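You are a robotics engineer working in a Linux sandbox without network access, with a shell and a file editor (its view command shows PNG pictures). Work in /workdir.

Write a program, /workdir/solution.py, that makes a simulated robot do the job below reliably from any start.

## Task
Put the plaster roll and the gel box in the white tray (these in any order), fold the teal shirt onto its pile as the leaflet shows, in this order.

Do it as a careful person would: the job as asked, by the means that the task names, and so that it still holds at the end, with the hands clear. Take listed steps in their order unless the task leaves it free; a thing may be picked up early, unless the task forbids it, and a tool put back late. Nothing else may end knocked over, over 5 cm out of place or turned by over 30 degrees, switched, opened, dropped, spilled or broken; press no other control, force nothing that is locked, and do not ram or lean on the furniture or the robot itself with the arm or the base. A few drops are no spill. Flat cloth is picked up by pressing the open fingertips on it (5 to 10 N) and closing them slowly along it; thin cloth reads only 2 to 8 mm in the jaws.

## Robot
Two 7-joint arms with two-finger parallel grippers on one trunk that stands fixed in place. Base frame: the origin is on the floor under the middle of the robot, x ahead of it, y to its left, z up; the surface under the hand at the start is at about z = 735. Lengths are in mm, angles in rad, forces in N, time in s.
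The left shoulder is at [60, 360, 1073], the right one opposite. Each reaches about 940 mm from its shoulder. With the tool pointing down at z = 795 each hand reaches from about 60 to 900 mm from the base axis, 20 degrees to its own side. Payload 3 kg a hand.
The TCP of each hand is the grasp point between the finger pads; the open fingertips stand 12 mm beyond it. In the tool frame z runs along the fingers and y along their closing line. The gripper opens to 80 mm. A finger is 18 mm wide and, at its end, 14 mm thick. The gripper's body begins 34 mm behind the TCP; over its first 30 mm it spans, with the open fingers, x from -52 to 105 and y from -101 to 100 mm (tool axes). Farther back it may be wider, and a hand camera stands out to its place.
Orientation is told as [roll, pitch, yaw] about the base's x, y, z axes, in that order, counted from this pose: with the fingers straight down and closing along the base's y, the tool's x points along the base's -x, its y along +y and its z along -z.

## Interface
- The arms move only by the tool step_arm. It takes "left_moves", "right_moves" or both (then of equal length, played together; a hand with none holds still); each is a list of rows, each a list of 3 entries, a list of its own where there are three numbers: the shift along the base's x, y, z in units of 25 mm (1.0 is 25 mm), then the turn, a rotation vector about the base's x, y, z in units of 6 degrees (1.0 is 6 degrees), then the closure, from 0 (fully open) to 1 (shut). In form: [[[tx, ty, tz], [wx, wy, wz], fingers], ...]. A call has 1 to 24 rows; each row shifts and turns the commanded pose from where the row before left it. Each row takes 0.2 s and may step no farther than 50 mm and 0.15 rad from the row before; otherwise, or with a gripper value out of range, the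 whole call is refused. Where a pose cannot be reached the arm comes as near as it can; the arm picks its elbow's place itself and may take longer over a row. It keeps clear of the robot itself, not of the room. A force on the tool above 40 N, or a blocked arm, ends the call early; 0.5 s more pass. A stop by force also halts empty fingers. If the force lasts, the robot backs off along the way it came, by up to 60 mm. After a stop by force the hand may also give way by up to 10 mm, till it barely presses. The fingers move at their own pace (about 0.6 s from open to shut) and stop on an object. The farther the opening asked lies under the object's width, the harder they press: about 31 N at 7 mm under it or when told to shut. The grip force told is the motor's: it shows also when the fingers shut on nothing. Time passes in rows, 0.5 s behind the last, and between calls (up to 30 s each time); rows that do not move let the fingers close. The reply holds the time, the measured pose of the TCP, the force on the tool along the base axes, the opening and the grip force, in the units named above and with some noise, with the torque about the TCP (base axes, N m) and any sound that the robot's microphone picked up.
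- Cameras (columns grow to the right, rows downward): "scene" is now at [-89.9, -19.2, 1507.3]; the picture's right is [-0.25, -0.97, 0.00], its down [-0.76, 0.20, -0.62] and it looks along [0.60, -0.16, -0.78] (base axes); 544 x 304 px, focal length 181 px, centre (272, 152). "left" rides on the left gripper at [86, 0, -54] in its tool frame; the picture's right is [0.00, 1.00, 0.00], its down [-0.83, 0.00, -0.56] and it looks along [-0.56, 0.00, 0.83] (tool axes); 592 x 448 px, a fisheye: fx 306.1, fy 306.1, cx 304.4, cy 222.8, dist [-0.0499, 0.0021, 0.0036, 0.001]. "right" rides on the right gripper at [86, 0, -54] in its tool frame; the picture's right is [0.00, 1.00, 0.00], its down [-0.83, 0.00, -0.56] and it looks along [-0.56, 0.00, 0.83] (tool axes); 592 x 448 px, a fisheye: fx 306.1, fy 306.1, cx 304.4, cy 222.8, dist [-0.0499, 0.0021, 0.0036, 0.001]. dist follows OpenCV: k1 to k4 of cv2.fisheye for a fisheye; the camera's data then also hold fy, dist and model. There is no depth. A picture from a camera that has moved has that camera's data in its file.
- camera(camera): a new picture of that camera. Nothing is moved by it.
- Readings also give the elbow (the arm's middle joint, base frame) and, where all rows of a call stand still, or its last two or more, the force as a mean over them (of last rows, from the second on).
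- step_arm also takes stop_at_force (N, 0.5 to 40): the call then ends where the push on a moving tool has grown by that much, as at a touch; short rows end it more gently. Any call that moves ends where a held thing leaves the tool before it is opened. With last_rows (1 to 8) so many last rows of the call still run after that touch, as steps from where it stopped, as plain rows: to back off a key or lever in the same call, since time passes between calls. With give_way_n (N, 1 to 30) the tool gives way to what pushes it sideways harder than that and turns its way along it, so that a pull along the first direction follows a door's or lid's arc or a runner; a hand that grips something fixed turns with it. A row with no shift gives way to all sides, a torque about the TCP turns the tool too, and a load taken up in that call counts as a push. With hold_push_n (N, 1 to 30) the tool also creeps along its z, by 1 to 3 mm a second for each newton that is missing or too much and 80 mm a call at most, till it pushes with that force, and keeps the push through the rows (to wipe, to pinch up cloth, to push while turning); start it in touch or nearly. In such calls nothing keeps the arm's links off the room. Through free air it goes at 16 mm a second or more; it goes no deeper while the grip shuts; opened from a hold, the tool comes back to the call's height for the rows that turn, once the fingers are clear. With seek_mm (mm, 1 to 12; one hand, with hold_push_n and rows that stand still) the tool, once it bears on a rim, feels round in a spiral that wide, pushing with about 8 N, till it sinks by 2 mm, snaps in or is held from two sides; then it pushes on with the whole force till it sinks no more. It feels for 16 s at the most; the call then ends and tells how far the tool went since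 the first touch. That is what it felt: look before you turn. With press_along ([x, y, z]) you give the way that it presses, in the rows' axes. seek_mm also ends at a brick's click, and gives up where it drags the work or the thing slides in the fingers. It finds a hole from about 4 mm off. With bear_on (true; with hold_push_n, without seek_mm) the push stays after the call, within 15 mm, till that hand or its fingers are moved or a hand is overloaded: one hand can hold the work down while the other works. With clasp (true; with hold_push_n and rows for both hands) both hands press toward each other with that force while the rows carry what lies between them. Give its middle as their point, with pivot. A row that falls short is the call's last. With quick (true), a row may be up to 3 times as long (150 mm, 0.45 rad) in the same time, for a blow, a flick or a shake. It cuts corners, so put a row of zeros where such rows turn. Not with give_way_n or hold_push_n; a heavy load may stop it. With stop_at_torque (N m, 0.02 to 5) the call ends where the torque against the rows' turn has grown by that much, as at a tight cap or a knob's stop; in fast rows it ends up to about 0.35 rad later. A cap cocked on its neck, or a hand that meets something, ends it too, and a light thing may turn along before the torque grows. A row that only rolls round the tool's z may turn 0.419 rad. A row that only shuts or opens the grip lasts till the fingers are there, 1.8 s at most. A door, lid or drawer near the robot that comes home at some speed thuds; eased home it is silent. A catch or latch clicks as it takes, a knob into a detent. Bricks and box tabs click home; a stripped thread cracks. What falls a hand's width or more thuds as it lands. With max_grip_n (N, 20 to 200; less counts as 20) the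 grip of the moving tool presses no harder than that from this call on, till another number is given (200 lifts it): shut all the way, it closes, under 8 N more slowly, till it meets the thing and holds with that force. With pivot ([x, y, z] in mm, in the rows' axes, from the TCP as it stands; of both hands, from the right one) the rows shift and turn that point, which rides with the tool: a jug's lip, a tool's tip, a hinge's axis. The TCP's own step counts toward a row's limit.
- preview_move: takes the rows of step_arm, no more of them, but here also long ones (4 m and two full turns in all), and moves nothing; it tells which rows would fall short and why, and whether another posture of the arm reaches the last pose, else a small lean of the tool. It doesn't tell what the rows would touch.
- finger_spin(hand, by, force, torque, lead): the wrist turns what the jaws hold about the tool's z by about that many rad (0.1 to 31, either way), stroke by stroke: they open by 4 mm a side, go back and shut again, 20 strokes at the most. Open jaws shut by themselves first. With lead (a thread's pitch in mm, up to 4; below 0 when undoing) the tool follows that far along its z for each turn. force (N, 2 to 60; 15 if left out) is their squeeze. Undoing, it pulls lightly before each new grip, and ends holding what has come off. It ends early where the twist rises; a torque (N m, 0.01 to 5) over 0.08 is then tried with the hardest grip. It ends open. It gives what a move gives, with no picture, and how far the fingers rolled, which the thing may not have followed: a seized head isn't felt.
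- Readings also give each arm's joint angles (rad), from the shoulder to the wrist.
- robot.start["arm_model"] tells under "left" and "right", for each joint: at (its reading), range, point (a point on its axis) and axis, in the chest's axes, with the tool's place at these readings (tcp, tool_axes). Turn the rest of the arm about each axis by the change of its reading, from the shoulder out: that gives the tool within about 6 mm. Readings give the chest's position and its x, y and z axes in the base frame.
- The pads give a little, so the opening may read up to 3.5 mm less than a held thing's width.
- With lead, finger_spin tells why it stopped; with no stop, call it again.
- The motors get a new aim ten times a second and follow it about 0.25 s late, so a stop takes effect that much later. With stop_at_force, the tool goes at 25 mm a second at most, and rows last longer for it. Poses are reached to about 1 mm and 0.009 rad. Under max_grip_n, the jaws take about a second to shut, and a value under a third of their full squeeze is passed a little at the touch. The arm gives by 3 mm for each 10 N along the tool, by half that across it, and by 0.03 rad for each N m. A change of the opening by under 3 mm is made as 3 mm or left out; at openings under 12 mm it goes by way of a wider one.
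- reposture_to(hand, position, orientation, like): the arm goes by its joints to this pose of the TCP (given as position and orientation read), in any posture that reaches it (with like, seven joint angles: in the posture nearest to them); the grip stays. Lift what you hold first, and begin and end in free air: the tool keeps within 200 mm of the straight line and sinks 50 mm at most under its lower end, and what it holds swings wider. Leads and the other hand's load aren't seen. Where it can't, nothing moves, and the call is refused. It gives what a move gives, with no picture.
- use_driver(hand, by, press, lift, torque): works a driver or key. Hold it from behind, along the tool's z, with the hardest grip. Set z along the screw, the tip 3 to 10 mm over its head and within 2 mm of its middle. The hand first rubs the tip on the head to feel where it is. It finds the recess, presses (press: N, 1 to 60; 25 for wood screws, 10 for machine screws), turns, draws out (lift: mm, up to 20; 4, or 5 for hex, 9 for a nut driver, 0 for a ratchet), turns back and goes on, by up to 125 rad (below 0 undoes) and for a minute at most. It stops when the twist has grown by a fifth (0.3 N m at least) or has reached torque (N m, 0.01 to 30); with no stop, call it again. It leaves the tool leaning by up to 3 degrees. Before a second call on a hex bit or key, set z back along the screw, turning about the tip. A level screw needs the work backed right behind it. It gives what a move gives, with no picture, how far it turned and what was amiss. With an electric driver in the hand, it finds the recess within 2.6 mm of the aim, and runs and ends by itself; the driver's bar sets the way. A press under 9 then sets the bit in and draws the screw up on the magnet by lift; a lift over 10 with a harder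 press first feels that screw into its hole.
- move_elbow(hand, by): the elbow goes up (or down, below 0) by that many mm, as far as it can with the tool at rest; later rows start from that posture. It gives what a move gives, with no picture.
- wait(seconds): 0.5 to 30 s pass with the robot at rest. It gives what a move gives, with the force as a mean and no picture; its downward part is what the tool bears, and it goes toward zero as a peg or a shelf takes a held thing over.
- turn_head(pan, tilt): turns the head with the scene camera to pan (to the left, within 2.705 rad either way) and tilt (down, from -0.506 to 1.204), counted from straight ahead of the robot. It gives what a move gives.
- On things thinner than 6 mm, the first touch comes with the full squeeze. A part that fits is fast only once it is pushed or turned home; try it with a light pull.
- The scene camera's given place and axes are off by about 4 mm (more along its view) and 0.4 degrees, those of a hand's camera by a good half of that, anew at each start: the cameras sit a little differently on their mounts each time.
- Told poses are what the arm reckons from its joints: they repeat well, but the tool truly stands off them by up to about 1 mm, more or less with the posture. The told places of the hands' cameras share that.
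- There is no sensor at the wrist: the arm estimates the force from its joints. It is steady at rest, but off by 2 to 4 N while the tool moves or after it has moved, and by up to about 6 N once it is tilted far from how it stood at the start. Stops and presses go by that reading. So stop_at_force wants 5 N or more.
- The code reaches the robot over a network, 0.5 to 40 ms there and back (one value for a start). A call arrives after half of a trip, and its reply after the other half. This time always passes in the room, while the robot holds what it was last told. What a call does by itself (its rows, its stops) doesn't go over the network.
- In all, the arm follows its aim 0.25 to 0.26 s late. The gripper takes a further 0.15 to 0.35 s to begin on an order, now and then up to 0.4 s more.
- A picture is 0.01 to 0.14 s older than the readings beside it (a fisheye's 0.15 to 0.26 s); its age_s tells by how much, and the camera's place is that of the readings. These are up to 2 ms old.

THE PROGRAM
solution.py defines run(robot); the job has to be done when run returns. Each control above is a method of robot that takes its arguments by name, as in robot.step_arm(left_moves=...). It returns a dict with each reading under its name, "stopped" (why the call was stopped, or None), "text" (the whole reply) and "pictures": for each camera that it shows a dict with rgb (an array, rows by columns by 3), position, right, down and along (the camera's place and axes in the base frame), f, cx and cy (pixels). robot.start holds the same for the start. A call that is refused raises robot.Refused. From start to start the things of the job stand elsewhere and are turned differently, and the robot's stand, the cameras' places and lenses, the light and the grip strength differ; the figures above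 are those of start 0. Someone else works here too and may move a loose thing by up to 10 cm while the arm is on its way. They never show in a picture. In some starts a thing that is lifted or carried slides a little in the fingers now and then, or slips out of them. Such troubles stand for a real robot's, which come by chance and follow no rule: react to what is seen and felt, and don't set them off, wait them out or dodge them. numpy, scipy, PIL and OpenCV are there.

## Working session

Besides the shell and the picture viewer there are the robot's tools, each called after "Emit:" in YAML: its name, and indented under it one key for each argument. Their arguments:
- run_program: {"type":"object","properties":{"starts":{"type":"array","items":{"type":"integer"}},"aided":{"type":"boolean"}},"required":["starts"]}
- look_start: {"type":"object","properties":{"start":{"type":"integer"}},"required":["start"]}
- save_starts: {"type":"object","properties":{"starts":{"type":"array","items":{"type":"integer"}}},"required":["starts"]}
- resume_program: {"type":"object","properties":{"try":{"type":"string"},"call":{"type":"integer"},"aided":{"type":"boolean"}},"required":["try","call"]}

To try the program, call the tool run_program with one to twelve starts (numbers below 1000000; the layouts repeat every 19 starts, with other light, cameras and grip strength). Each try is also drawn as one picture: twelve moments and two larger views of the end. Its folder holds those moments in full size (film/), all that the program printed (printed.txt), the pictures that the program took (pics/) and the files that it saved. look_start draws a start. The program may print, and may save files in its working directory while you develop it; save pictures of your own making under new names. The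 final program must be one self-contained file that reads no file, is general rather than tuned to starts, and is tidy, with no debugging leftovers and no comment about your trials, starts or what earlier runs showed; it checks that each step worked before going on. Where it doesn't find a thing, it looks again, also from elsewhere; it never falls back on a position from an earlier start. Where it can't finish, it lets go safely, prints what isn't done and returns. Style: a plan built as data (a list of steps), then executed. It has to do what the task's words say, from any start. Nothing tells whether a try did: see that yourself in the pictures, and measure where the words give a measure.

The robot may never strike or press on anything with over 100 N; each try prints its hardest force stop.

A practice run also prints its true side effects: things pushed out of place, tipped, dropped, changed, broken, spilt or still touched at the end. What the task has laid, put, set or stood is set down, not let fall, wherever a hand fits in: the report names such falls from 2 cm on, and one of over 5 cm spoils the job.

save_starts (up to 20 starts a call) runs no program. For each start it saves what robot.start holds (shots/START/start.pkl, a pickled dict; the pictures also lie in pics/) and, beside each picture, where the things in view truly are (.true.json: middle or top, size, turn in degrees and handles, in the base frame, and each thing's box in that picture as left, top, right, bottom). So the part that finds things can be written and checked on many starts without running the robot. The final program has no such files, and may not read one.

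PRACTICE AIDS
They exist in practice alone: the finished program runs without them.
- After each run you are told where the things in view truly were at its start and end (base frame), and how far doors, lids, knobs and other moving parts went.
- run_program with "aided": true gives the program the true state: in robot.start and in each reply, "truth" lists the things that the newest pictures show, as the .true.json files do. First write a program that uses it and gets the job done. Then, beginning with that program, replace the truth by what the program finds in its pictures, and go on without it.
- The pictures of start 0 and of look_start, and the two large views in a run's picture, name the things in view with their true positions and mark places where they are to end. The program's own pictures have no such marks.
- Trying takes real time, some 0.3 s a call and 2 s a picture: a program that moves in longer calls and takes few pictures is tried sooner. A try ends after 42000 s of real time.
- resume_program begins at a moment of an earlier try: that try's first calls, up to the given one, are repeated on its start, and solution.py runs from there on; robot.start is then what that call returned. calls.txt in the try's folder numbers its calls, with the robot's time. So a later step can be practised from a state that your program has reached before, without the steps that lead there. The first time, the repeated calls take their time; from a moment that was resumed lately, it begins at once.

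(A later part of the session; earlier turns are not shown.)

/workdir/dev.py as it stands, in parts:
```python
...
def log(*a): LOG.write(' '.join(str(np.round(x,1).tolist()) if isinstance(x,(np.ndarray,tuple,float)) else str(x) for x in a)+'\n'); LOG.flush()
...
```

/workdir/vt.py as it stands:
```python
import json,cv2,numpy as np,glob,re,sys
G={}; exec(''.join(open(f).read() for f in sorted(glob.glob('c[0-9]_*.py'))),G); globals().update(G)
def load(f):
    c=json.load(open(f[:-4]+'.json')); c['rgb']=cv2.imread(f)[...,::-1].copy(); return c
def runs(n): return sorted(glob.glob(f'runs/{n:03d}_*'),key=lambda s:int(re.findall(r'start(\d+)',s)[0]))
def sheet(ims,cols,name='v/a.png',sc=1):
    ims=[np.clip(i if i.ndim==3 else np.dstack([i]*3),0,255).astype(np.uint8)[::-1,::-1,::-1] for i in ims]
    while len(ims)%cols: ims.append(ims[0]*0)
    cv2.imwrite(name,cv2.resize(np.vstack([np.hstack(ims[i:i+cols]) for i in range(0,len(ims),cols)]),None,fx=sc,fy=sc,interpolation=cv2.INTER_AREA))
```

Emit:
run_program:
  starts: [68,71,73,74,75,77,78,79,80,81,82,83]
  aided: true

```text
start 68: the program ran to its end; ended at 186 s after 96 calls; force stops 0; side effects: none; picture: runs/015_start68/film.png
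truly, at the start (base frame, mm): plaster roll middle [410.0, -15.0, 747.0], turned -83.0 degrees; shirt tray top [514.0, 152.0, 739.0], turned -101.0 degrees; gel box middle [495.0, -24.0, 748.0], turned -13.0 degrees; teal shirt middle [611.0, -250.0, 737.0], its own corners (two of the hem, then the upper outer ends) [[379.0, -417.0, 737.0], [380.0, -84.0, 737.0], [726.0, 2.0, 738.0], [726.0, -503.0, 738.0]], the middle of its top edge [814.0, -250.0, 737.0], 100% lying open; white tray middle [514.0, 152.0, 750.0], turned -101.0 degrees; red tape gun middle [539.0, 354.0, 764.0], turned 10.0 degrees; folded teal shirt middle [502.0, -600.0, 766.0], turned -95.0 degrees; folded teal shirt middle [500.0, -613.0, 745.0], turned -98.0 degrees
truly, at the end (base frame, mm): plaster roll middle [553.0, 142.0, 751.0], turned -94.0 degrees; shirt tray top [514.0, 152.0, 739.0], turned -101.0 degrees; gel box middle [484.0, 153.0, 752.0], turned -101.0 degrees; teal shirt middle [483.0, -598.0, 792.0], its own corners (two of the hem, then the upper outer ends) [[579.0, -602.0, 801.0], [560.0, -631.0, 783.0], [519.0, -560.0, 802.0], [509.0, -647.0, 789.0]], the middle of its top edge [595.0, -621.0, 792.0], 25% lying open; folded teal shirt middle [502.0, -600.0, 766.0], turned -95.0 degrees; folded teal shirt middle [500.0, -613.0, 745.0], turned -98.0 degrees; red tape gun middle [539.0, 354.0, 764.0], turned 10.0 degrees; white tray middle [514.0, 152.0, 750.0], turned -101.0 degrees; brown carton right bottom flap middle [423.0, 560.0, 739.0], turned to -0.0 degrees (shut 90.0, open 0.0); brown carton right wall middle [505.0, 560.0, 739.0], turned to 2.0 degrees (shut 90.0, open 0.0); brown carton back bottom flap middle [419.0, 590.0, 746.0], turned to 0.0 degrees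 (shut 90.0, open 0.0); brown carton back wall middle [505.0, 590.0, 746.0], turned to 178.0 degrees (shut 90.0, open 0.0); brown carton right top flap middle [588.0, 560.0, 739.0], turned to -0.0 degrees (shut 90.0, open 0.0); brown carton back top flap middle [591.0, 590.0, 746.0], turned to 0.0 degrees (shut 90.0, open 0.0)
truly, parts that move: brown carton right top flap turns from 90 (shut) to 0 (open) degrees: -0 at the start, -0 to -0 on the way, -0 at the end; brown carton right wall turns from 90 (shut) to 0 (open) degrees: 2 at the start, 2 to 2 on the way, 2 at the end; brown carton back top flap turns from 90 (shut) to 0 (open) degrees: 0 at the start, 0 to 0 on the way, 0 at the end; brown carton back wall turns from 90 (shut) to 0 (open) degrees: 178 at the start, 178 to 178 on the way, 178 at the end; brown carton back bottom flap turns from 90 (shut) to 0 (open) degrees: 0 at the start, 0 to 0 on the way, 0 at the end; brown carton right bottom flap turns from 90 (shut) to 0 (open) degrees: -0 at the start, -0 to -0 on the way, -0 at the end
The roll and the box are in the tray, and the shirt lies folded on its pile.

start 71: the program ran to its end; ended at 173 s after 97 calls; force stops 0; side effects: none; picture: runs/015_start71/film.png
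truly, at the start (base frame, mm): plaster roll middle [474.0, 72.0, 747.0], turned -81.0 degrees; shirt tray top [588.0, 247.0, 739.0], turned -69.0 degrees; gel box middle [619.0, 104.0, 748.0], turned -4.0 degrees; teal shirt middle [611.0, -150.0, 737.0], its own corners (two of the hem, then the upper outer ends) [[379.0, -317.0, 737.0], [380.0, 16.0, 737.0], [726.0, 102.0, 738.0], [726.0, -403.0, 738.0]], the middle of its top edge [814.0, -150.0, 737.0], 100% lying open; white tray middle [588.0, 247.0, 750.0], turned -69.0 degrees; red tape gun middle [539.0, 454.0, 764.0], turned 10.0 degrees; folded teal shirt middle [512.0, -554.0, 766.0], turned -96.0 degrees; folded teal shirt middle [509.0, -567.0, 745.0], turned -98.0 degrees
truly, at the end (base frame, mm): plaster roll middle [622.0, 261.0, 751.0], turned -60.0 degrees; shirt tray top [588.0, 247.0, 739.0], turned -69.0 degrees; gel box middle [557.0, 236.0, 752.0], turned -69.0 degrees; teal shirt middle [494.0, -548.0, 794.0], its own corners (two of the hem, then the upper outer ends) [[567.0, -546.0, 781.0], [567.0, -602.0, 783.0], [547.0, -507.0, 798.0], [525.0, -607.0, 801.0]], the middle of its top edge [622.0, -548.0, 778.0], 26% lying open; folded teal shirt middle [512.0, -554.0, 766.0], turned -96.0 degrees; folded teal shirt middle [509.0, -567.0, 745.0], turned -98.0 degrees; red tape gun middle [539.0, 454.0, 764.0], turned 10.0 degrees; white tray middle [588.0, 247.0, 750.0], turned -69.0 degrees; brown carton right bottom flap middle [423.0, 660.0, 739.0], turned to -0.0 degrees (shut 90.0, open 0.0); brown carton right wall middle [505.0, 660.0, 739.0], turned to 2.0 degrees (shut 90.0, open 0.0)
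truly, parts that move: brown carton back top flap turns from 90 (shut) to 0 (open) degrees: 0 at the start, 0 to 0 on the way, 0 at the end; brown carton back wall turns from 90 (shut) to 0 (open) degrees: 178 at the start, 178 to 178 on the way, 178 at the end; brown carton right bottom flap turns from 90 (shut) to 0 (open) degrees: -0 at the start, -0 to -0 on the way, -0 at the end; brown carton right wall turns from 90 (shut) to 0 (open) degrees: 2 at the start, 2 to 2 on the way, 2 at the end
The roll and the box are in the tray, and the shirt lies folded on its pile.

start 73: the program ran to its end; ended at 189 s after 99 calls; force stops 0; side effects: none; picture: runs/015_start73/film.png
truly, at the start (base frame, mm): plaster roll middle [383.0, -93.0, 747.0], turned -111.0 degrees; shirt tray top [539.0, 89.0, 739.0], turned -102.0 degrees; gel box middle [485.0, -40.0, 748.0], turned 19.0 degrees; teal shirt middle [611.0, -300.0, 737.0], its own corners (two of the hem, then the upper outer ends) [[380.0, -467.0, 737.0], [380.0, -134.0, 737.0], [726.0, -48.0, 738.0], [726.0, -552.0, 738.0]], the middle of its top edge [814.0, -300.0, 737.0], 100% lying open; white tray middle [539.0, 89.0, 750.0], turned -102.0 degrees; red tape gun middle [539.0, 304.0, 764.0], turned 10.0 degrees; folded teal shirt middle [513.0, -670.0, 766.0], turned -104.0 degrees; folded teal shirt middle [509.0, -680.0, 745.0], turned -106.0 degrees
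truly, at the end (base frame, mm): plaster roll middle [576.0, 83.0, 751.0], turned -126.0 degrees; shirt tray top [539.0, 89.0, 739.0], turned -102.0 degrees; gel box middle [503.0, 95.0, 752.0], turned -102.0 degrees; teal shirt middle [488.0, -658.0, 792.0], its own corners (two of the hem, then the upper outer ends) [[584.0, -661.0, 789.0], [575.0, -709.0, 785.0], [523.0, -608.0, 795.0], [500.0, -714.0, 787.0]], the middle of its top edge [608.0, -677.0, 791.0], 25% lying open; folded teal shirt middle [513.0, -670.0, 766.0], turned -104.0 degrees; folded teal shirt middle [509.0, -680.0, 745.0], turned -106.0 degrees; red tape gun middle [539.0, 304.0, 764.0], turned 10.0 degrees; brown carton right bottom flap middle [423.0, 510.0, 739.0], turned to -0.0 degrees (shut 90.0, open 0.0); brown carton right wall middle [505.0, 510.0, 739.0], turned to 2.0 degrees (shut 90.0, open 0.0); brown carton back bottom flap middle [419.0, 540.0, 746.0], turned to 0.0 degrees (shut 90.0, open 0.0); brown carton back wall middle [505.0, 540.0, 746.0], turned to 178.0 degrees (shut 90.0, open 0.0); brown carton right top flap middle [587.0, 510.0, 739.0], turned to -0.0 degrees (shut 90.0, open 0.0); brown carton back top flap middle [591.0, 540.0, 746.0], turned to 0.0 degrees (shut 90.0, open 0.0); white tray middle [539.0, 89.0, 750.0], turned -102.0 degrees
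truly, parts that move: brown carton right top flap turns from 90 (shut) to 0 (open) degrees: -0 at the start, -0 to -0 on the way, -0 at the end; brown carton right wall turns from 90 (shut) to 0 (open) degrees: 2 at the start, 2 to 2 on the way, 2 at the end; brown carton right bottom flap turns from 90 (shut) to 0 (open) degrees: -0 at the start, -0 to -0 on the way, -0 at the end; brown carton back wall turns from 90 (shut) to 0 (open) degrees: 178 at the start, 178 to 178 on the way, 178 at the end; brown carton back bottom flap turns from 90 (shut) to 0 (open) degrees: 0 at the start, 0 to 0 on the way, 0 at the end; brown carton back top flap turns from 90 (shut) to 0 (open) degrees: 0 at the start, 0 to 0 on the way, 0 at the end
The roll and the box are in the tray, and the shirt lies folded on its pile.

start 74: the program ran to its end; ended at 196 s after 107 calls; force stops 0; side effects: none; picture: runs/015_start74/film.png
truly, at the start (base frame, mm): plaster roll middle [392.0, -26.0, 747.0], turned -53.0 degrees; shirt tray top [536.0, 88.0, 739.0], turned -97.0 degrees; gel box middle [488.0, -30.0, 748.0], turned -17.0 degrees; teal shirt middle [611.0, -300.0, 737.0], its own corners (two of the hem, then the upper outer ends) [[380.0, -467.0, 737.0], [380.0, -134.0, 737.0], [726.0, -48.0, 738.0], [726.0, -552.0, 738.0]], the middle of its top edge [814.0, -300.0, 737.0], 100% lying open; white tray middle [536.0, 88.0, 750.0], turned -97.0 degrees; red tape gun middle [539.0, 304.0, 764.0], turned 10.0 degrees; folded teal shirt middle [496.0, -729.0, 766.0], turned -93.0 degrees
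truly, at the end (base frame, mm): plaster roll middle [576.0, 81.0, 751.0], turned -67.0 degrees; shirt tray top [537.0, 88.0, 739.0], turned -97.0 degrees; gel box middle [509.0, 91.0, 752.0], turned -98.0 degrees; teal shirt middle [464.0, -728.0, 792.0], its own corners (two of the hem, then the upper outer ends) [[552.0, -734.0, 790.0], [543.0, -766.0, 797.0], [487.0, -681.0, 792.0], [489.0, -789.0, 786.0]], the middle of its top edge [582.0, -745.0, 789.0], 25% lying open; folded teal shirt middle [496.0, -729.0, 766.0], turned -93.0 degrees; folded teal shirt middle [494.0, -741.0, 745.0], turned -96.0 degrees; red tape gun middle [539.0, 304.0, 764.0], turned 10.0 degrees; brown carton right bottom flap middle [423.0, 510.0, 739.0], turned to -0.0 degrees (shut 90.0, open 0.0); brown carton right wall middle [505.0, 510.0, 739.0], turned to 2.0 degrees (shut 90.0, open 0.0); brown carton back bottom flap middle [419.0, 540.0, 746.0], turned to 0.0 degrees (shut 90.0, open 0.0); brown carton back wall middle [505.0, 540.0, 746.0], turned to 178.0 degrees (shut 90.0, open 0.0); brown carton right top flap middle [587.0, 510.0, 739.0], turned to -0.0 degrees (shut 90.0, open 0.0); brown carton back top flap middle [591.0, 540.0, 746.0], turned to 0.0 degrees (shut 90.0, open 0.0); white tray middle [537.0, 88.0, 750.0], turned -97.0 degrees
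truly, parts that move: brown carton right top flap turns from 90 (shut) to 0 (open) degrees: -0 at the start, -0 to -0 on the way, -0 at the end; brown carton right wall turns from 90 (shut) to 0 (open) degrees: 2 at the start, 2 to 2 on the way, 2 at the end; brown carton right bottom flap turns from 90 (shut) to 0 (open) degrees: -0 at the start, -0 to -0 on the way, -0 at the end; brown carton back bottom flap turns from 90 (shut) to 0 (open) degrees: 0 at the start, 0 to 0 on the way, 0 at the end; brown carton back wall turns from 90 (shut) to 0 (open) degrees: 178 at the start, 178 to 178 on the way, 178 at the end; brown carton back top flap turns from 90 (shut) to 0 (open) degrees: 0 at the start, 0 to 0 on the way, 0 at the end
The roll and the box are in the tray, and the shirt lies folded on its pile.

start 75: the program ran to its end; ended at 184 s after 94 calls; force stops 0; side effects: none; picture: runs/015_start75/film.png
truly, at the start (base frame, mm): plaster roll middle [550.0, 55.0, 747.0], turned -92.0 degrees; shirt tray top [594.0, 188.0, 739.0], turned -63.0 degrees; gel box middle [648.0, 34.0, 748.0], turned 1.0 degrees; teal shirt middle [711.0, -200.0, 737.0], its own corners (two of the hem, then the upper outer ends) [[480.0, -367.0, 737.0], [480.0, -34.0, 737.0], [826.0, 52.0, 738.0], [826.0, -452.0, 738.0]], the middle of its top edge [914.0, -200.0, 737.0], 100% lying open; white tray middle [594.0, 188.0, 750.0], turned -63.0 degrees; red tape gun middle [639.0, 404.0, 764.0], turned 10.0 degrees; folded teal shirt middle [620.0, -598.0, 766.0], turned -98.0 degrees; folded teal shirt middle [617.0, -612.0, 745.0], turned -100.0 degrees
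truly, at the end (base frame, mm): plaster roll middle [629.0, 206.0, 751.0], turned 4.0 degrees; shirt tray top [594.0, 188.0, 739.0], turned -63.0 degrees; gel box middle [564.0, 170.0, 752.0], turned -63.0 degrees; teal shirt middle [595.0, -599.0, 793.0], its own corners (two of the hem, then the upper outer ends) [[688.0, -584.0, 784.0], [655.0, -635.0, 802.0], [632.0, -553.0, 798.0], [613.0, -651.0, 788.0]], the middle of its top edge [710.0, -609.0, 791.0], 24% lying open; folded teal shirt middle [617.0, -598.0, 766.0], turned -98.0 degrees; folded teal shirt middle [615.0, -612.0, 745.0], turned -100.0 degrees; white tray middle [594.0, 188.0, 750.0], turned -63.0 degrees; red tape gun middle [639.0, 404.0, 764.0], turned 10.0 degrees; brown carton right bottom flap middle [523.0, 610.0, 739.0], turned to -0.0 degrees (shut 90.0, open 0.0); brown carton back bottom flap middle [519.0, 640.0, 746.0], turned to 0.0 degrees (shut 90.0, open 0.0); brown carton right wall middle [605.0, 610.0, 739.0], turned to 2.0 degrees (shut 90.0, open 0.0)
truly, parts that move: brown carton back wall turns from 90 (shut) to 0 (open) degrees: 178 at the start, 178 to 178 on the way, 178 at the end; brown carton back top flap turns from 90 (shut) to 0 (open) degrees: 0 at the start, 0 to 0 on the way, 0 at the end; brown carton back bottom flap turns from 90 (shut) to 0 (open) degrees: 0 at the start, 0 to 0 on the way, 0 at the end; brown carton right bottom flap turns from 90 (shut) to 0 (open) degrees: -0 at the start, -0 to -0 on the way, -0 at the end; brown carton right wall turns from 90 (shut) to 0 (open) degrees: 2 at the start, 2 to 2 on the way, 2 at the end
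The roll and the box are in the tray, and the shirt lies folded on its pile.

start 77: the program ran to its end; ended at 178 s after 93 calls; force stops 0; side effects: none; picture: runs/015_start77/film.png
truly, at the start (base frame, mm): plaster roll middle [553.0, -22.0, 747.0], turned -94.0 degrees; shirt tray top [586.0, 110.0, 739.0], turned -88.0 degrees; gel box middle [543.0, -94.0, 748.0], turned 16.0 degrees; teal shirt middle [661.0, -300.0, 737.0], its own corners (two of the hem, then the upper outer ends) [[430.0, -467.0, 737.0], [430.0, -134.0, 737.0], [776.0, -48.0, 738.0], [776.0, -552.0, 738.0]], the middle of its top edge [864.0, -300.0, 737.0], 100% lying open; white tray middle [586.0, 110.0, 750.0], turned -88.0 degrees; red tape gun middle [589.0, 304.0, 764.0], turned 10.0 degrees
truly, at the end (base frame, mm): plaster roll middle [625.0, 107.0, 751.0], turned -53.0 degrees; shirt tray top [586.0, 110.0, 739.0], turned -88.0 degrees; gel box middle [553.0, 103.0, 752.0], turned -89.0 degrees; teal shirt middle [541.0, -729.0, 793.0], its own corners (two of the hem, then the upper outer ends) [[606.0, -680.0, 782.0], [633.0, -741.0, 790.0], [550.0, -670.0, 800.0], [588.0, -770.0, 797.0]], the middle of its top edge [664.0, -699.0, 778.0], 27% lying open; folded teal shirt middle [556.0, -722.0, 766.0], turned -77.0 degrees; folded teal shirt middle [559.0, -724.0, 745.0], turned -80.0 degrees; red tape gun middle [589.0, 304.0, 764.0], turned 10.0 degrees; brown carton right bottom flap middle [473.0, 510.0, 739.0], turned to -0.0 degrees (shut 90.0, open 0.0); brown carton back bottom flap middle [469.0, 540.0, 746.0], turned to 0.0 degrees (shut 90.0, open 0.0); brown carton right wall middle [555.0, 510.0, 739.0], turned to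 2.0 degrees (shut 90.0, open 0.0); brown carton back wall middle [555.0, 540.0, 746.0], turned to 178.0 degrees (shut 90.0, open 0.0); white tray middle [586.0, 110.0, 750.0], turned -88.0 degrees; brown carton right top flap middle [637.0, 510.0, 739.0], turned to -0.0 degrees (shut 90.0, open 0.0); brown carton back top flap middle [641.0, 540.0, 746.0], turned to 0.0 degrees (shut 90.0, open 0.0)
truly, parts that move: brown carton right wall turns from 90 (shut) to 0 (open) degrees: 2 at the start, 2 to 2 on the way, 2 at the end; brown carton back top flap turns from 90 (shut) to 0 (open) degrees: 0 at the start, 0 to 0 on the way, 0 at the end; brown carton back wall turns from 90 (shut) to 0 (open) degrees: 178 at the start, 178 to 178 on the way, 178 at the end; brown carton right bottom flap turns from 90 (shut) to 0 (open) degrees: -0 at the start, -0 to -0 on the way, -0 at the end; brown carton back bottom flap turns from 90 (shut) to 0 (open) degrees: 0 at the start, 0 to 0 on the way, 0 at the end; brown carton right top flap turns from 90 (shut) to 0 (open) degrees: -0 at the start, -0 to -0 on the way, -0 at the end
The roll and the box are in the tray, and the shirt lies folded on its pile.

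start 78: the program ran to its end; ended at 203 s after 106 calls; force stops 0; side effects: none; picture: runs/015_start78/film.png
truly, at the start (base frame, mm): plaster roll middle [379.0, 72.0, 747.0], turned -92.0 degrees; shirt tray top [488.0, 260.0, 739.0], turned -86.0 degrees; gel box middle [526.0, 75.0, 748.0], turned 27.0 degrees; teal shirt middle [611.0, -150.0, 737.0], its own corners (two of the hem, then the upper outer ends) [[379.0, -317.0, 737.0], [380.0, 16.0, 737.0], [726.0, 102.0, 738.0], [726.0, -403.0, 738.0]], the middle of its top edge [814.0, -150.0, 737.0], 100% lying open; white tray middle [488.0, 260.0, 750.0], turned -86.0 degrees; red tape gun middle [539.0, 454.0, 764.0], turned 10.0 degrees
truly, at the end (base frame, mm): plaster roll middle [526.0, 259.0, 751.0], turned -88.0 degrees; shirt tray top [488.0, 260.0, 739.0], turned -86.0 degrees; gel box middle [460.0, 256.0, 752.0], turned -85.0 degrees; teal shirt middle [505.0, -562.0, 792.0], its own corners (two of the hem, then the upper outer ends) [[592.0, -560.0, 785.0], [577.0, -621.0, 795.0], [541.0, -516.0, 799.0], [533.0, -611.0, 795.0]], the middle of its top edge [617.0, -587.0, 778.0], 27% lying open; folded teal shirt middle [530.0, -563.0, 766.0], turned -100.0 degrees; folded teal shirt middle [527.0, -575.0, 745.0], turned -103.0 degrees; white tray middle [488.0, 260.0, 750.0], turned -86.0 degrees; red tape gun middle [539.0, 454.0, 764.0], turned 10.0 degrees; brown carton right bottom flap middle [423.0, 660.0, 739.0], turned to -0.0 degrees (shut 90.0, open 0.0); brown carton right wall middle [505.0, 660.0, 739.0], turned to 2.0 degrees (shut 90.0, open 0.0)
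truly, parts that move: brown carton right wall turns from 90 (shut) to 0 (open) degrees: 2 at the start, 2 to 2 on the way, 2 at the end; brown carton right top flap turns from 90 (shut) to 0 (open) degrees: -0 at the start, -0 to -0 on the way, -0 at the end; brown carton back wall turns from 90 (shut) to 0 (open) degrees: 178 at the start, 178 to 178 on the way, 178 at the end; brown carton back top flap turns from 90 (shut) to 0 (open) degrees: 0 at the start, 0 to 0 on the way, 0 at the end; brown carton back bottom flap turns from 90 (shut) to 0 (open) degrees: 0 at the start, 0 to 0 on the way, 0 at the end; brown carton right bottom flap turns from 90 (shut) to 0 (open) degrees: -0 at the start, -0 to -0 on the way, -0 at the end
The roll and the box are in the tray, and the shirt lies folded on its pile.

start 79: the program ran to its end; ended at 181 s after 95 calls; force stops 0; side effects: none; picture: runs/015_start79/film.png
truly, at the start (base frame, mm): plaster roll middle [546.0, 47.0, 747.0], turned -104.0 degrees; shirt tray top [555.0, 173.0, 739.0], turned -93.0 degrees; gel box middle [636.0, 40.0, 748.0], turned -162.0 degrees; teal shirt middle [711.0, -200.0, 737.0], its own corners (two of the hem, then the upper outer ends) [[479.0, -367.0, 737.0], [480.0, -34.0, 737.0], [826.0, 52.0, 738.0], [826.0, -453.0, 738.0]], the middle of its top edge [914.0, -200.0, 737.0], 100% lying open; white tray middle [555.0, 173.0, 750.0], turned -93.0 degrees; red tape gun middle [639.0, 404.0, 764.0], turned 10.0 degrees; folded teal shirt middle [644.0, -560.0, 766.0], turned -89.0 degrees; folded teal shirt middle [643.0, -569.0, 745.0], turned -91.0 degrees
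truly, at the end (base frame, mm): plaster roll middle [598.0, 168.0, 751.0], turned -58.0 degrees; shirt tray top [555.0, 173.0, 739.0], turned -93.0 degrees; gel box middle [524.0, 171.0, 752.0], turned 87.0 degrees; teal shirt middle [618.0, -560.0, 795.0], its own corners (two of the hem, then the upper outer ends) [[712.0, -548.0, 794.0], [709.0, -577.0, 786.0], [654.0, -532.0, 813.0], [652.0, -596.0, 795.0]], the middle of its top edge [732.0, -545.0, 803.0], 23% lying open; folded teal shirt middle [644.0, -560.0, 766.0], turned -89.0 degrees; folded teal shirt middle [643.0, -569.0, 745.0], turned -91.0 degrees; white tray middle [555.0, 173.0, 750.0], turned -93.0 degrees; red tape gun middle [639.0, 404.0, 764.0], turned 10.0 degrees; brown carton right bottom flap middle [523.0, 610.0, 739.0], turned to -0.0 degrees (shut 90.0, open 0.0); brown carton back bottom flap middle [519.0, 640.0, 746.0], turned to 0.0 degrees (shut 90.0, open 0.0); brown carton right wall middle [605.0, 610.0, 739.0], turned to 2.0 degrees (shut 90.0, open 0.0)
truly, parts that move: brown carton right wall turns from 90 (shut) to 0 (open) degrees: 2 at the start, 2 to 2 on the way, 2 at the end; brown carton right bottom flap turns from 90 (shut) to 0 (open) degrees: -0 at the start, -0 to -0 on the way, -0 at the end; brown carton back bottom flap turns from 90 (shut) to 0 (open) degrees: 0 at the start, 0 to 0 on the way, 0 at the end
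The roll and the box are in the tray, and the shirt lies folded on its pile.

start 80: the program ran to its end; ended at 179 s after 95 calls; force stops 0; side effects: none; picture: runs/015_start80/film.png
truly, at the start (base frame, mm): plaster roll middle [493.0, 25.0, 747.0], turned -103.0 degrees; shirt tray top [590.0, 201.0, 739.0], turned -119.0 degrees; gel box middle [577.0, 31.0, 748.0], turned 0.0 degrees; teal shirt middle [661.0, -200.0, 737.0], its own corners (two of the hem, then the upper outer ends) [[429.0, -367.0, 737.0], [430.0, -34.0, 737.0], [776.0, 52.0, 738.0], [776.0, -453.0, 738.0]], the middle of its top edge [864.0, -200.0, 737.0], 100% lying open; red tape gun middle [589.0, 404.0, 764.0], turned 10.0 degrees; white tray middle [590.0, 201.0, 750.0], turned -119.0 degrees; folded teal shirt middle [558.0, -556.0, 766.0], turned -88.0 degrees; folded teal shirt middle [557.0, -564.0, 745.0], turned -90.0 degrees; brown carton right top flap middle [638.0, 610.0, 739.0], turned to -0.0 degrees (shut 90.0, open 0.0); brown carton right wall middle [555.0, 610.0, 739.0], turned to 2.0 degrees (shut 90.0, open 0.0)
truly, at the end (base frame, mm): plaster roll middle [624.0, 181.0, 751.0], turned -132.0 degrees; shirt tray top [590.0, 201.0, 739.0], turned -119.0 degrees; gel box middle [566.0, 215.0, 752.0], turned -119.0 degrees; teal shirt middle [530.0, -562.0, 793.0], its own corners (two of the hem, then the upper outer ends) [[601.0, -553.0, 783.0], [604.0, -612.0, 782.0], [569.0, -525.0, 798.0], [563.0, -615.0, 798.0]], the middle of its top edge [654.0, -561.0, 778.0], 27% lying open; folded teal shirt middle [558.0, -556.0, 766.0], turned -88.0 degrees; folded teal shirt middle [557.0, -564.0, 745.0], turned -90.0 degrees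; red tape gun middle [589.0, 404.0, 764.0], turned 10.0 degrees; white tray middle [590.0, 201.0, 750.0], turned -119.0 degrees; brown carton right bottom flap middle [473.0, 610.0, 739.0], turned to -0.0 degrees (shut 90.0, open 0.0); brown carton right wall middle [555.0, 610.0, 739.0], turned to 2.0 degrees (shut 90.0, open 0.0); brown carton back bottom flap middle [469.0, 640.0, 746.0], turned to 0.0 degrees (shut 90.0, open 0.0); brown carton back wall middle [555.0, 640.0, 746.0], turned to 178.0 degrees (shut 90.0, open 0.0)
truly, parts that move: brown carton right top flap turns from 90 (shut) to 0 (open) degrees: -0 at the start, -0 to -0 on the way, -0 at the end; brown carton right wall turns from 90 (shut) to 0 (open) degrees: 2 at the start, 2 to 2 on the way, 2 at the end; brown carton back wall turns from 90 (shut) to 0 (open) degrees: 178 at the start, 178 to 178 on the way, 178 at the end; brown carton back top flap turns from 90 (shut) to 0 (open) degrees: 0 at the start, 0 to 0 on the way, 0 at the end; brown carton back bottom flap turns from 90 (shut) to 0 (open) degrees: 0 at the start, 0 to 0 on the way, 0 at the end; brown carton right bottom flap turns from 90 (shut) to 0 (open) degrees: -0 at the start, -0 to -0 on the way, -0 at the end
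The roll and the box are in the tray, and the shirt lies folded on its pile.

start 81: the program ran to its end; ended at 192 s after 96 calls; force stops 0; side effects: none; picture: runs/015_start81/film.png
truly, at the start (base frame, mm): plaster roll middle [537.0, 46.0, 747.0], turned -126.0 degrees; shirt tray top [546.0, 180.0, 739.0], turned -86.0 degrees; gel box middle [766.0, 127.0, 748.0], turned -107.0 degrees; teal shirt middle [711.0, -200.0, 737.0], its own corners (two of the hem, then the upper outer ends) [[479.0, -367.0, 737.0], [480.0, -34.0, 737.0], [826.0, 52.0, 738.0], [826.0, -453.0, 738.0]], the middle of its top edge [914.0, -200.0, 737.0], 100% lying open; red tape gun middle [639.0, 404.0, 764.0], turned 10.0 degrees; white tray middle [546.0, 180.0, 750.0], turned -86.0 degrees; folded teal shirt middle [639.0, -604.0, 766.0], turned -118.0 degrees; folded teal shirt middle [632.0, -606.0, 745.0], turned -120.0 degrees; brown carton right wall middle [605.0, 610.0, 739.0], turned to 2.0 degrees (shut 90.0, open 0.0); brown carton right top flap middle [688.0, 610.0, 739.0], turned to -0.0 degrees (shut 90.0, open 0.0); brown carton right bottom flap middle [523.0, 610.0, 739.0], turned to -0.0 degrees (shut 90.0, open 0.0); brown carton back wall middle [605.0, 640.0, 746.0], turned to 178.0 degrees (shut 90.0, open 0.0); brown carton back top flap middle [691.0, 640.0, 746.0], turned to 0.0 degrees (shut 90.0, open 0.0); brown carton back bottom flap middle [519.0, 640.0, 746.0], turned to 0.0 degrees (shut 90.0, open 0.0)
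truly, at the end (base frame, mm): plaster roll middle [584.0, 179.0, 751.0], turned -103.0 degrees; shirt tray top [546.0, 180.0, 739.0], turned -86.0 degrees; gel box middle [514.0, 171.0, 752.0], turned -86.0 degrees; teal shirt middle [615.0, -594.0, 794.0], its own corners (two of the hem, then the upper outer ends) [[692.0, -626.0, 796.0], [667.0, -666.0, 783.0], [657.0, -571.0, 797.0], [623.0, -641.0, 790.0]], the middle of its top edge [719.0, -654.0, 803.0], 25% lying open; folded teal shirt middle [639.0, -604.0, 766.0], turned -118.0 degrees; folded teal shirt middle [632.0, -606.0, 745.0], turned -120.0 degrees; white tray middle [546.0, 180.0, 750.0], turned -86.0 degrees; red tape gun middle [639.0, 404.0, 764.0], turned 10.0 degrees; brown carton right bottom flap middle [523.0, 610.0, 739.0], turned to -0.0 degrees (shut 90.0, open 0.0); brown carton back bottom flap middle [519.0, 640.0, 746.0], turned to 0.0 degrees (shut 90.0, open 0.0); brown carton right wall middle [605.0, 610.0, 739.0], turned to 2.0 degrees (shut 90.0, open 0.0)
truly, parts that move: brown carton right wall turns from 90 (shut) to 0 (open) degrees: 2 at the start, 2 to 2 on the way, 2 at the end; brown carton right top flap turns from 90 (shut) to 0 (open) degrees: -0 at the start, -0 to -0 on the way, -0 at the end; brown carton right bottom flap turns from 90 (shut) to 0 (open) degrees: -0 at the start, -0 to -0 on the way, -0 at the end; brown carton back wall turns from 90 (shut) to 0 (open) degrees: 178 at the start, 178 to 178 on the way, 178 at the end; brown carton back top flap turns from 90 (shut) to 0 (open) degrees: 0 at the start, 0 to 0 on the way, 0 at the end; brown carton back bottom flap turns from 90 (shut) to 0 (open) degrees: 0 at the start, 0 to 0 on the way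, 0 at the end
The roll and the box are in the tray, and the shirt lies folded on its pile.

start 82: the program ran to its end; ended at 186 s after 96 calls; force stops 0; side effects: none; picture: runs/015_start82/film.png
truly, at the start (base frame, mm): plaster roll middle [597.0, 0.0, 747.0], turned -71.0 degrees; shirt tray top [545.0, 173.0, 739.0], turned -90.0 degrees; gel box middle [732.0, 99.0, 748.0], turned -8.0 degrees; teal shirt middle [711.0, -200.0, 737.0], its own corners (two of the hem, then the upper outer ends) [[479.0, -367.0, 737.0], [480.0, -34.0, 737.0], [826.0, 52.0, 738.0], [826.0, -453.0, 738.0]], the middle of its top edge [914.0, -200.0, 737.0], 100% lying open; white tray middle [545.0, 173.0, 750.0], turned -90.0 degrees; red tape gun middle [639.0, 404.0, 764.0], turned 10.0 degrees
truly, at the end (base frame, mm): plaster roll middle [582.0, 171.0, 751.0], turned -71.0 degrees; shirt tray top [545.0, 173.0, 739.0], turned -90.0 degrees; gel box middle [513.0, 172.0, 752.0], turned -90.0 degrees; teal shirt middle [556.0, -556.0, 792.0], its own corners (two of the hem, then the upper outer ends) [[638.0, -530.0, 785.0], [654.0, -599.0, 787.0], [569.0, -496.0, 798.0], [594.0, -585.0, 800.0]], the middle of its top edge [674.0, -556.0, 778.0], 27% lying open; folded teal shirt middle [581.0, -552.0, 766.0], turned -86.0 degrees; folded teal shirt middle [583.0, -558.0, 745.0], turned -89.0 degrees; white tray middle [545.0, 173.0, 750.0], turned -90.0 degrees; red tape gun middle [639.0, 404.0, 764.0], turned 10.0 degrees; brown carton right bottom flap middle [523.0, 610.0, 739.0], turned to -0.0 degrees (shut 90.0, open 0.0); brown carton back bottom flap middle [519.0, 640.0, 746.0], turned to 0.0 degrees (shut 90.0, open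 0.0); brown carton right wall middle [605.0, 610.0, 739.0], turned to 2.0 degrees (shut 90.0, open 0.0)
truly, parts that move: brown carton right wall turns from 90 (shut) to 0 (open) degrees: 2 at the start, 2 to 2 on the way, 2 at the end; brown carton right bottom flap turns from 90 (shut) to 0 (open) degrees: -0 at the start, -0 to -0 on the way, -0 at the end; brown carton back bottom flap turns from 90 (shut) to 0 (open) degrees: 0 at the start, 0 to 0 on the way, 0 at the end
The roll and the box are in the tray, and the shirt lies folded on its pile.

start 83: the program ran to its end; ended at 177 s after 97 calls; force stops 0; side effects: none; picture: runs/015_start83/film.png
truly, at the start (base frame, mm): plaster roll middle [386.0, 77.0, 747.0], turned -114.0 degrees; shirt tray top [515.0, 235.0, 739.0], turned -71.0 degrees; gel box middle [577.0, 102.0, 748.0], turned 10.0 degrees; teal shirt middle [611.0, -150.0, 737.0], its own corners (two of the hem, then the upper outer ends) [[379.0, -317.0, 737.0], [380.0, 16.0, 737.0], [726.0, 102.0, 738.0], [726.0, -403.0, 738.0]], the middle of its top edge [814.0, -150.0, 737.0], 100% lying open; white tray middle [515.0, 235.0, 750.0], turned -71.0 degrees; red tape gun middle [539.0, 454.0, 764.0], turned 10.0 degrees; brown carton right top flap middle [588.0, 660.0, 739.0], turned to -0.0 degrees (shut 90.0, open 0.0); brown carton right wall middle [505.0, 660.0, 739.0], turned to 2.0 degrees (shut 90.0, open 0.0); brown carton back top flap middle [591.0, 690.0, 746.0], turned to 0.0 degrees (shut 90.0, open 0.0)
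truly, at the end (base frame, mm): plaster roll middle [552.0, 247.0, 751.0], turned -97.0 degrees; shirt tray top [515.0, 235.0, 739.0], turned -71.0 degrees; gel box middle [487.0, 227.0, 752.0], turned -72.0 degrees; teal shirt middle [521.0, -512.0, 796.0], its own corners (two of the hem, then the upper outer ends) [[602.0, -498.0, 785.0], [601.0, -527.0, 792.0], [551.0, -470.0, 810.0], [528.0, -529.0, 785.0]], the middle of its top edge [638.0, -515.0, 800.0], 23% lying open; folded teal shirt middle [528.0, -509.0, 766.0], turned -93.0 degrees; folded teal shirt middle [526.0, -521.0, 745.0], turned -96.0 degrees; white tray middle [515.0, 235.0, 750.0], turned -71.0 degrees; red tape gun middle [539.0, 454.0, 764.0], turned 10.0 degrees; brown carton right bottom flap middle [423.0, 660.0, 739.0], turned to -0.0 degrees (shut 90.0, open 0.0); brown carton right wall middle [505.0, 660.0, 739.0], turned to 2.0 degrees (shut 90.0, open 0.0)
truly, parts that move: brown carton right top flap turns from 90 (shut) to 0 (open) degrees: -0 at the start, -0 to -0 on the way, -0 at the end; brown carton right wall turns from 90 (shut) to 0 (open) degrees: 2 at the start, 2 to 2 on the way, 2 at the end; brown carton back top flap turns from 90 (shut) to 0 (open) degrees: 0 at the start, 0 to 0 on the way, 0 at the end; brown carton back wall turns from 90 (shut) to 0 (open) degrees: 178 at the start, 178 to 178 on the way, 178 at the end; brown carton right bottom flap turns from 90 (shut) to 0 (open) degrees: -0 at the start, -0 to -0 on the way, -0 at the end
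Stopped: the shirt does not lie square on the pile.
Not done: see that the shirt lies square on the pile
```

```bash
cd /workdir && cat > sm.sh <<'E'
#!/bin/bash
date; for d in $(ls -d runs/$(printf %03d $1)_* | sort -V); do echo "${d#*_start} $(grep -E '^W' $d/log.txt | tr -d 'W' | tr '\n' '|') Z$(grep -E '^Z' $d/log.txt | awk '{print int($2)}' | uniq | tr '\n' ' ') $(grep -E '^P.*L' $d/log.txt | tail -1 | sed 's/.*\] L/L/' | tr -d ',') $(grep ext $d/log.txt | head -1 | sed 's/.*ext//;s/\.0//g'| tr -d ',[]') $(grep '^T' $d/log.txt | sed 's/pile moved//;s/corners//;s/T top [0-9.]*//;s/\.0//g'| tr -d ',')"; done; grep '^!' runs/$(printf %03d $1)_*/log.txt | grep -v "changed by as much" | cut -c10-150
E
chmod +x sm.sh; ./sm.sh 15; F=1 SC=.7 python3 top.py 15
```

```text
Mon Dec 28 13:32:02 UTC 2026
68  3.6 2.7| 4.0 5.5| 3.1 4.2| 8.0| Z743 757 764 772 1026 832 824  L [91 95 96 98 97] R [84 88 87 85 85]  -111 110 -93 92   [[111 49] [-97 98] [-110 -87] [96 -71]] neck [94 -13] hem [[77 5] [60 -26]]  [1 -3]
71  3.8 2.9| 3.8 3.8| 6.1 5.1| 8.6| Z743 764 771 768 1030 839 826  L [91 89 88 91 90] R [74 81 82 79 75]  -111 108 -88 89   [[119 72] [-106 84] [-100 -81] [102 -70]] neck [109 17] hem [[54 14] [60 -42]]  [0 -1]
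73  3.4 3.1| 3.4 3.9| 6.4 5.3| 9.0| Z743 742 755 765 777 1036 846 820  L [88 90 92 92 93] R [87 89 89 88 82]  -105 105 -92 92   [[88 81] [-114 94] [-109 -90] [94 -59]] neck [94 16] hem [[67 26] [70 -23]]  [-1 -2]
74  4.2 3.8| 3.0 3.8| 6.1 4.9| 8.7| Z743 757 768 770 1029 835 822  L [97 93 90 89 86] R [73 84 89 90 91]  -107 109 -90 89   [[94 60] [-108 92] [-130 -78] [76 -81]] neck [87 -11] hem [[56 -2] [49 -34]]  [-1 -3]
75  4.2 3.2| 2.7 3.2| 8.7 6.1| 9.3| Z743 771 760 773 1038 839 827  L [78 83 86 90 93] R [87 93 95 94 92]  -106 105 -92 91   [[92 63] [-101 81] [-99 -90] [101 -69]] neck [94 2] hem [[68 24] [43 -31]]  [-4 2]
77  4.0 3.3| 2.3 3.6| 3.6 2.3| 8.6| Z743 742 760 771 1032 842 815  L [87 87 85 83 79] R [97 97 95 92 90]  -112 115 -93 93   [[117 -64] [107 70] [-107 86] [-96 -98]] neck [110 -2] hem [[58 30] [71 -36]]  [1 -1]
78  4.2 2.8| 3.1 3.4| 4.5 3.1| 7.6| Z743 753 765 774 1027 833 816  L [95 94 92 91 91] R [84 90 94 94 91]  -108 116 -93 93   [[89 82] [-104 90] [-118 -91] [92 -83]] neck [90 -9] hem [[61 14] [56 -49]]  [1 -1]
79  3.1 2.5| 4.2 3.6| 6.9 6.1| 8.6| Z743 773 778 1027 837 828  L [98 94 89 84 97] R [85 92 94 93 89]  -104 107 -93 93   [[94 -48] [86 70] [-107 87] [-103 -89]] neck [88 13] hem [[68 11] [65 -18]]  [1 -2]
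80  3.7 2.5| 3.7 3.7| 6.8 7.1| 8.7| Z743 753 763 773 1030 831 818  L [31 92 94 99 100] R [80 89 92 88 86]  -106 110 -93 92   [[104 61] [-115 89] [-121 -90] [94 -69]] neck [96 -8] hem [[43 1] [44 -58]]  [-3 0]
81  3.5 3.0| 3.2 3.5| 6.2 5.8| 9.3| Z743 757 763 774 1029 839 823  L [92 96 96 95 92] R [88 90 92 89 96]  -108 107 -96 94   [[101 53] [-107 85] [-116 -85] [90 -69]] neck [94 -7] hem [[57 5] [54 -42]]  [2 -2]
82  4.3 2.3| 4.3 3.5| 5.1 5.1| 9.4| Z743 742 768 769 770 1035 840 818  L [96 94 86 84 75] R [90 95 98 97 88]  -103 109 -95 94   [[94 -73] [96 70] [-107 92] [-113 -94]] neck [92 -10] hem [[58 18] [70 -52]]  [0 0]
83  4.3 4.0| 3.6 2.2| 7.2 3.5| 8.1| Z743 756 783 774 1032 836 831  L [94 97 97 93 89] R [76 90 94 94 91]  -110 110 -95 95   [[117 43] [-86 87] [-87 -93] [107 -55]] neck [110 0] hem [[73 15] [74 -14]]  [2 -0]
start73/log.txt:! 67.1 right hand out of reac row 2 (row 2: the arm would meet the robot's body; short by 4.0 mm and 0.0 rad)
start74/log.txt:! stopped 13.5 stopped in row 4 (left hand): the held thing left the tool; the commanded pose is now the measured one
start74/log.txt:! 81.8 right hand out of reac row 2 (row 2: the arm would meet the robot's body; short by 7.0 mm and 0.0 rad)
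```

View /workdir/v/a.png

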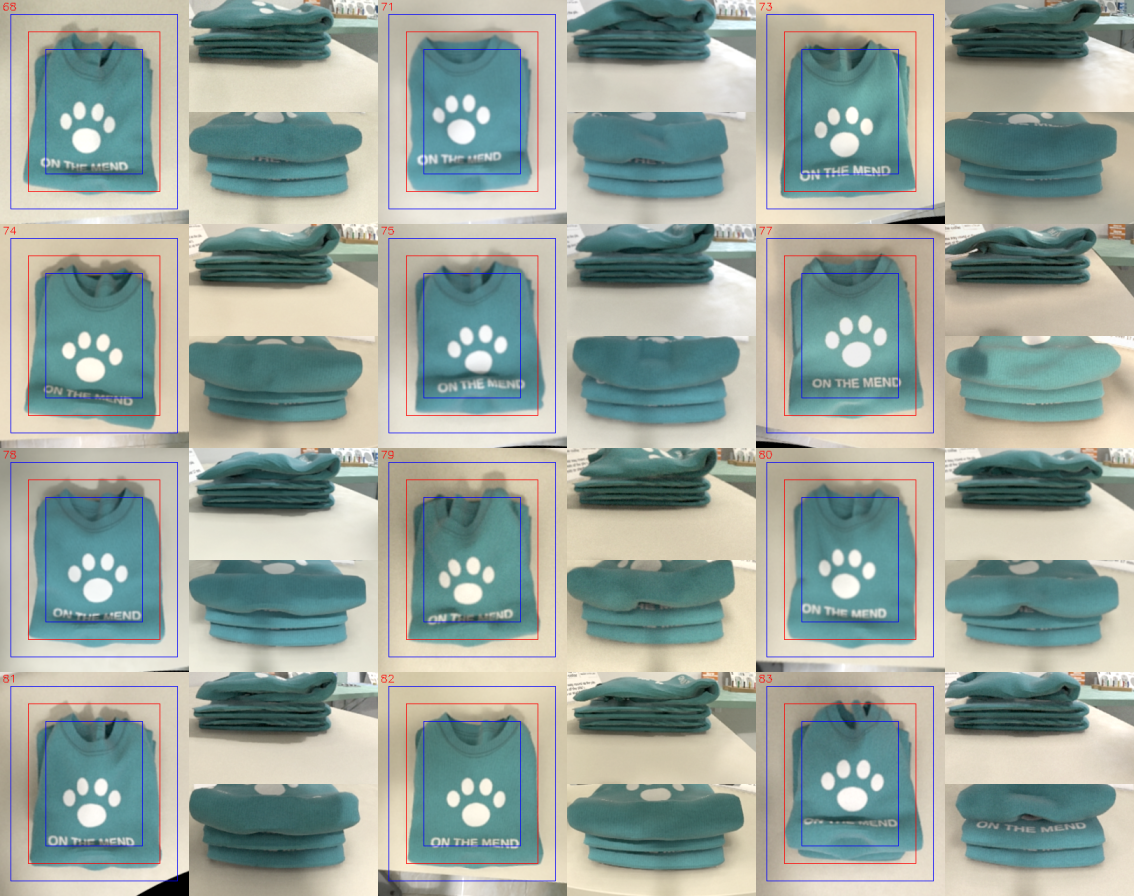

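```bash
cd /workdir && grep -B3 -A2 "^! 67.1" runs/015_start73/log.txt | cut -c1-190; grep -hE "^(top|over)" runs/015_*/log.txt | cut -c1-40 | paste - - | head -12
```

```text
  m 63.1 18 l[673,-166,755] F[-2,0,3] w3.4 q[0.5,1.4,0.6,-0.7,0.4] r[380,-130,755] F[0,-1,1] w3.1 q[-0.7,0.9,1.1,-2.0,2.0] real 530
  m 65.0 7 l[643,-215,805] F[0,1,2] w40.3 q[0.5,1.3,0.6,-0.7,0.4] r[380,-188,805] F[1,0,-2] w40.3 q[-1.0,0.6,1.3,-1.9,1.9] real 596
  m 67.1 3 l[643,-188,866] F[0,0,2] w40.3 q[0.4,1.1,0.6,-0.7,0.5] r[380,-212,860] F[-2,-2,0] w40.3 q[-0.5,-0.1,0.8,-1.1,1.4] real 610
! 67.1 right hand out of reac row 2 (row 2: the arm would meet the robot's body; short by 4.0 mm and 0.0 rad)
  m 68.1 1 l[643,-188,891] F[0,0,0] w40.3 q[0.4,1.1,0.7,-0.7,0.5] r[379,-213,891] F[-2,-2,1] w40.3 q[0.1,-0.3,0.3,-0.5,0.9] real 613
  m 71.2 13 l[429,329,1033] F[0,1,1] w79.5 q[-0.5,-0.6,0.6,0.4,-0.2] r[430,-400,1032] F[1,1,-1] w80.1 q[0.3,-0.5,-0.4,-0.2,0.1] real 621
over [500.7, -594.9, -4.7, 763.8]	top [7.9, 5.0, -4.7, 788.0]
over [508.9, -551.4, -5.8, 760.9]	top [18.8, 16.2, 0.4, 787.3]
over [513.3, -669.2, -12.9, 766.8]	top [-1.3, 8.4, 2.9, 796.4]
over [497.9, -726.9, -3.2, 766.3]	top [-4.0, -2.9, -7.3, 802.0]
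over [616.8, -596.9, -7.3, 766.2]	top [2.9, -3.7, 4.9, 796.5]
over [552.7, -718.0, 13.1, 765.9]	top [19.0, -7.3, 2.7, 807.2]
over [527.4, -557.9, -9.7, 764.1]	top [3.2, -6.2, -0.7, 798.7]
over [642.1, -558.6, 1.2, 765.6]	top [-2.0, 10.5, 6.1, 784.1]
over [556.5, -558.2, 2.7, 757.9]	top [6.4, 5.1, -3.4, 785.4]
over [638.6, -602.8, -27.6, 764.6]	top [4.1, 2.4, -1.4, 792.7]
over [577.7, -549.5, 4.0, 761.8]	top [1.5, -6.0, -1.3, 795.4]
over [522.9, -503.9, -3.2, 767.6]	top [25.5, -3.9, -1.5, 815.2]
```

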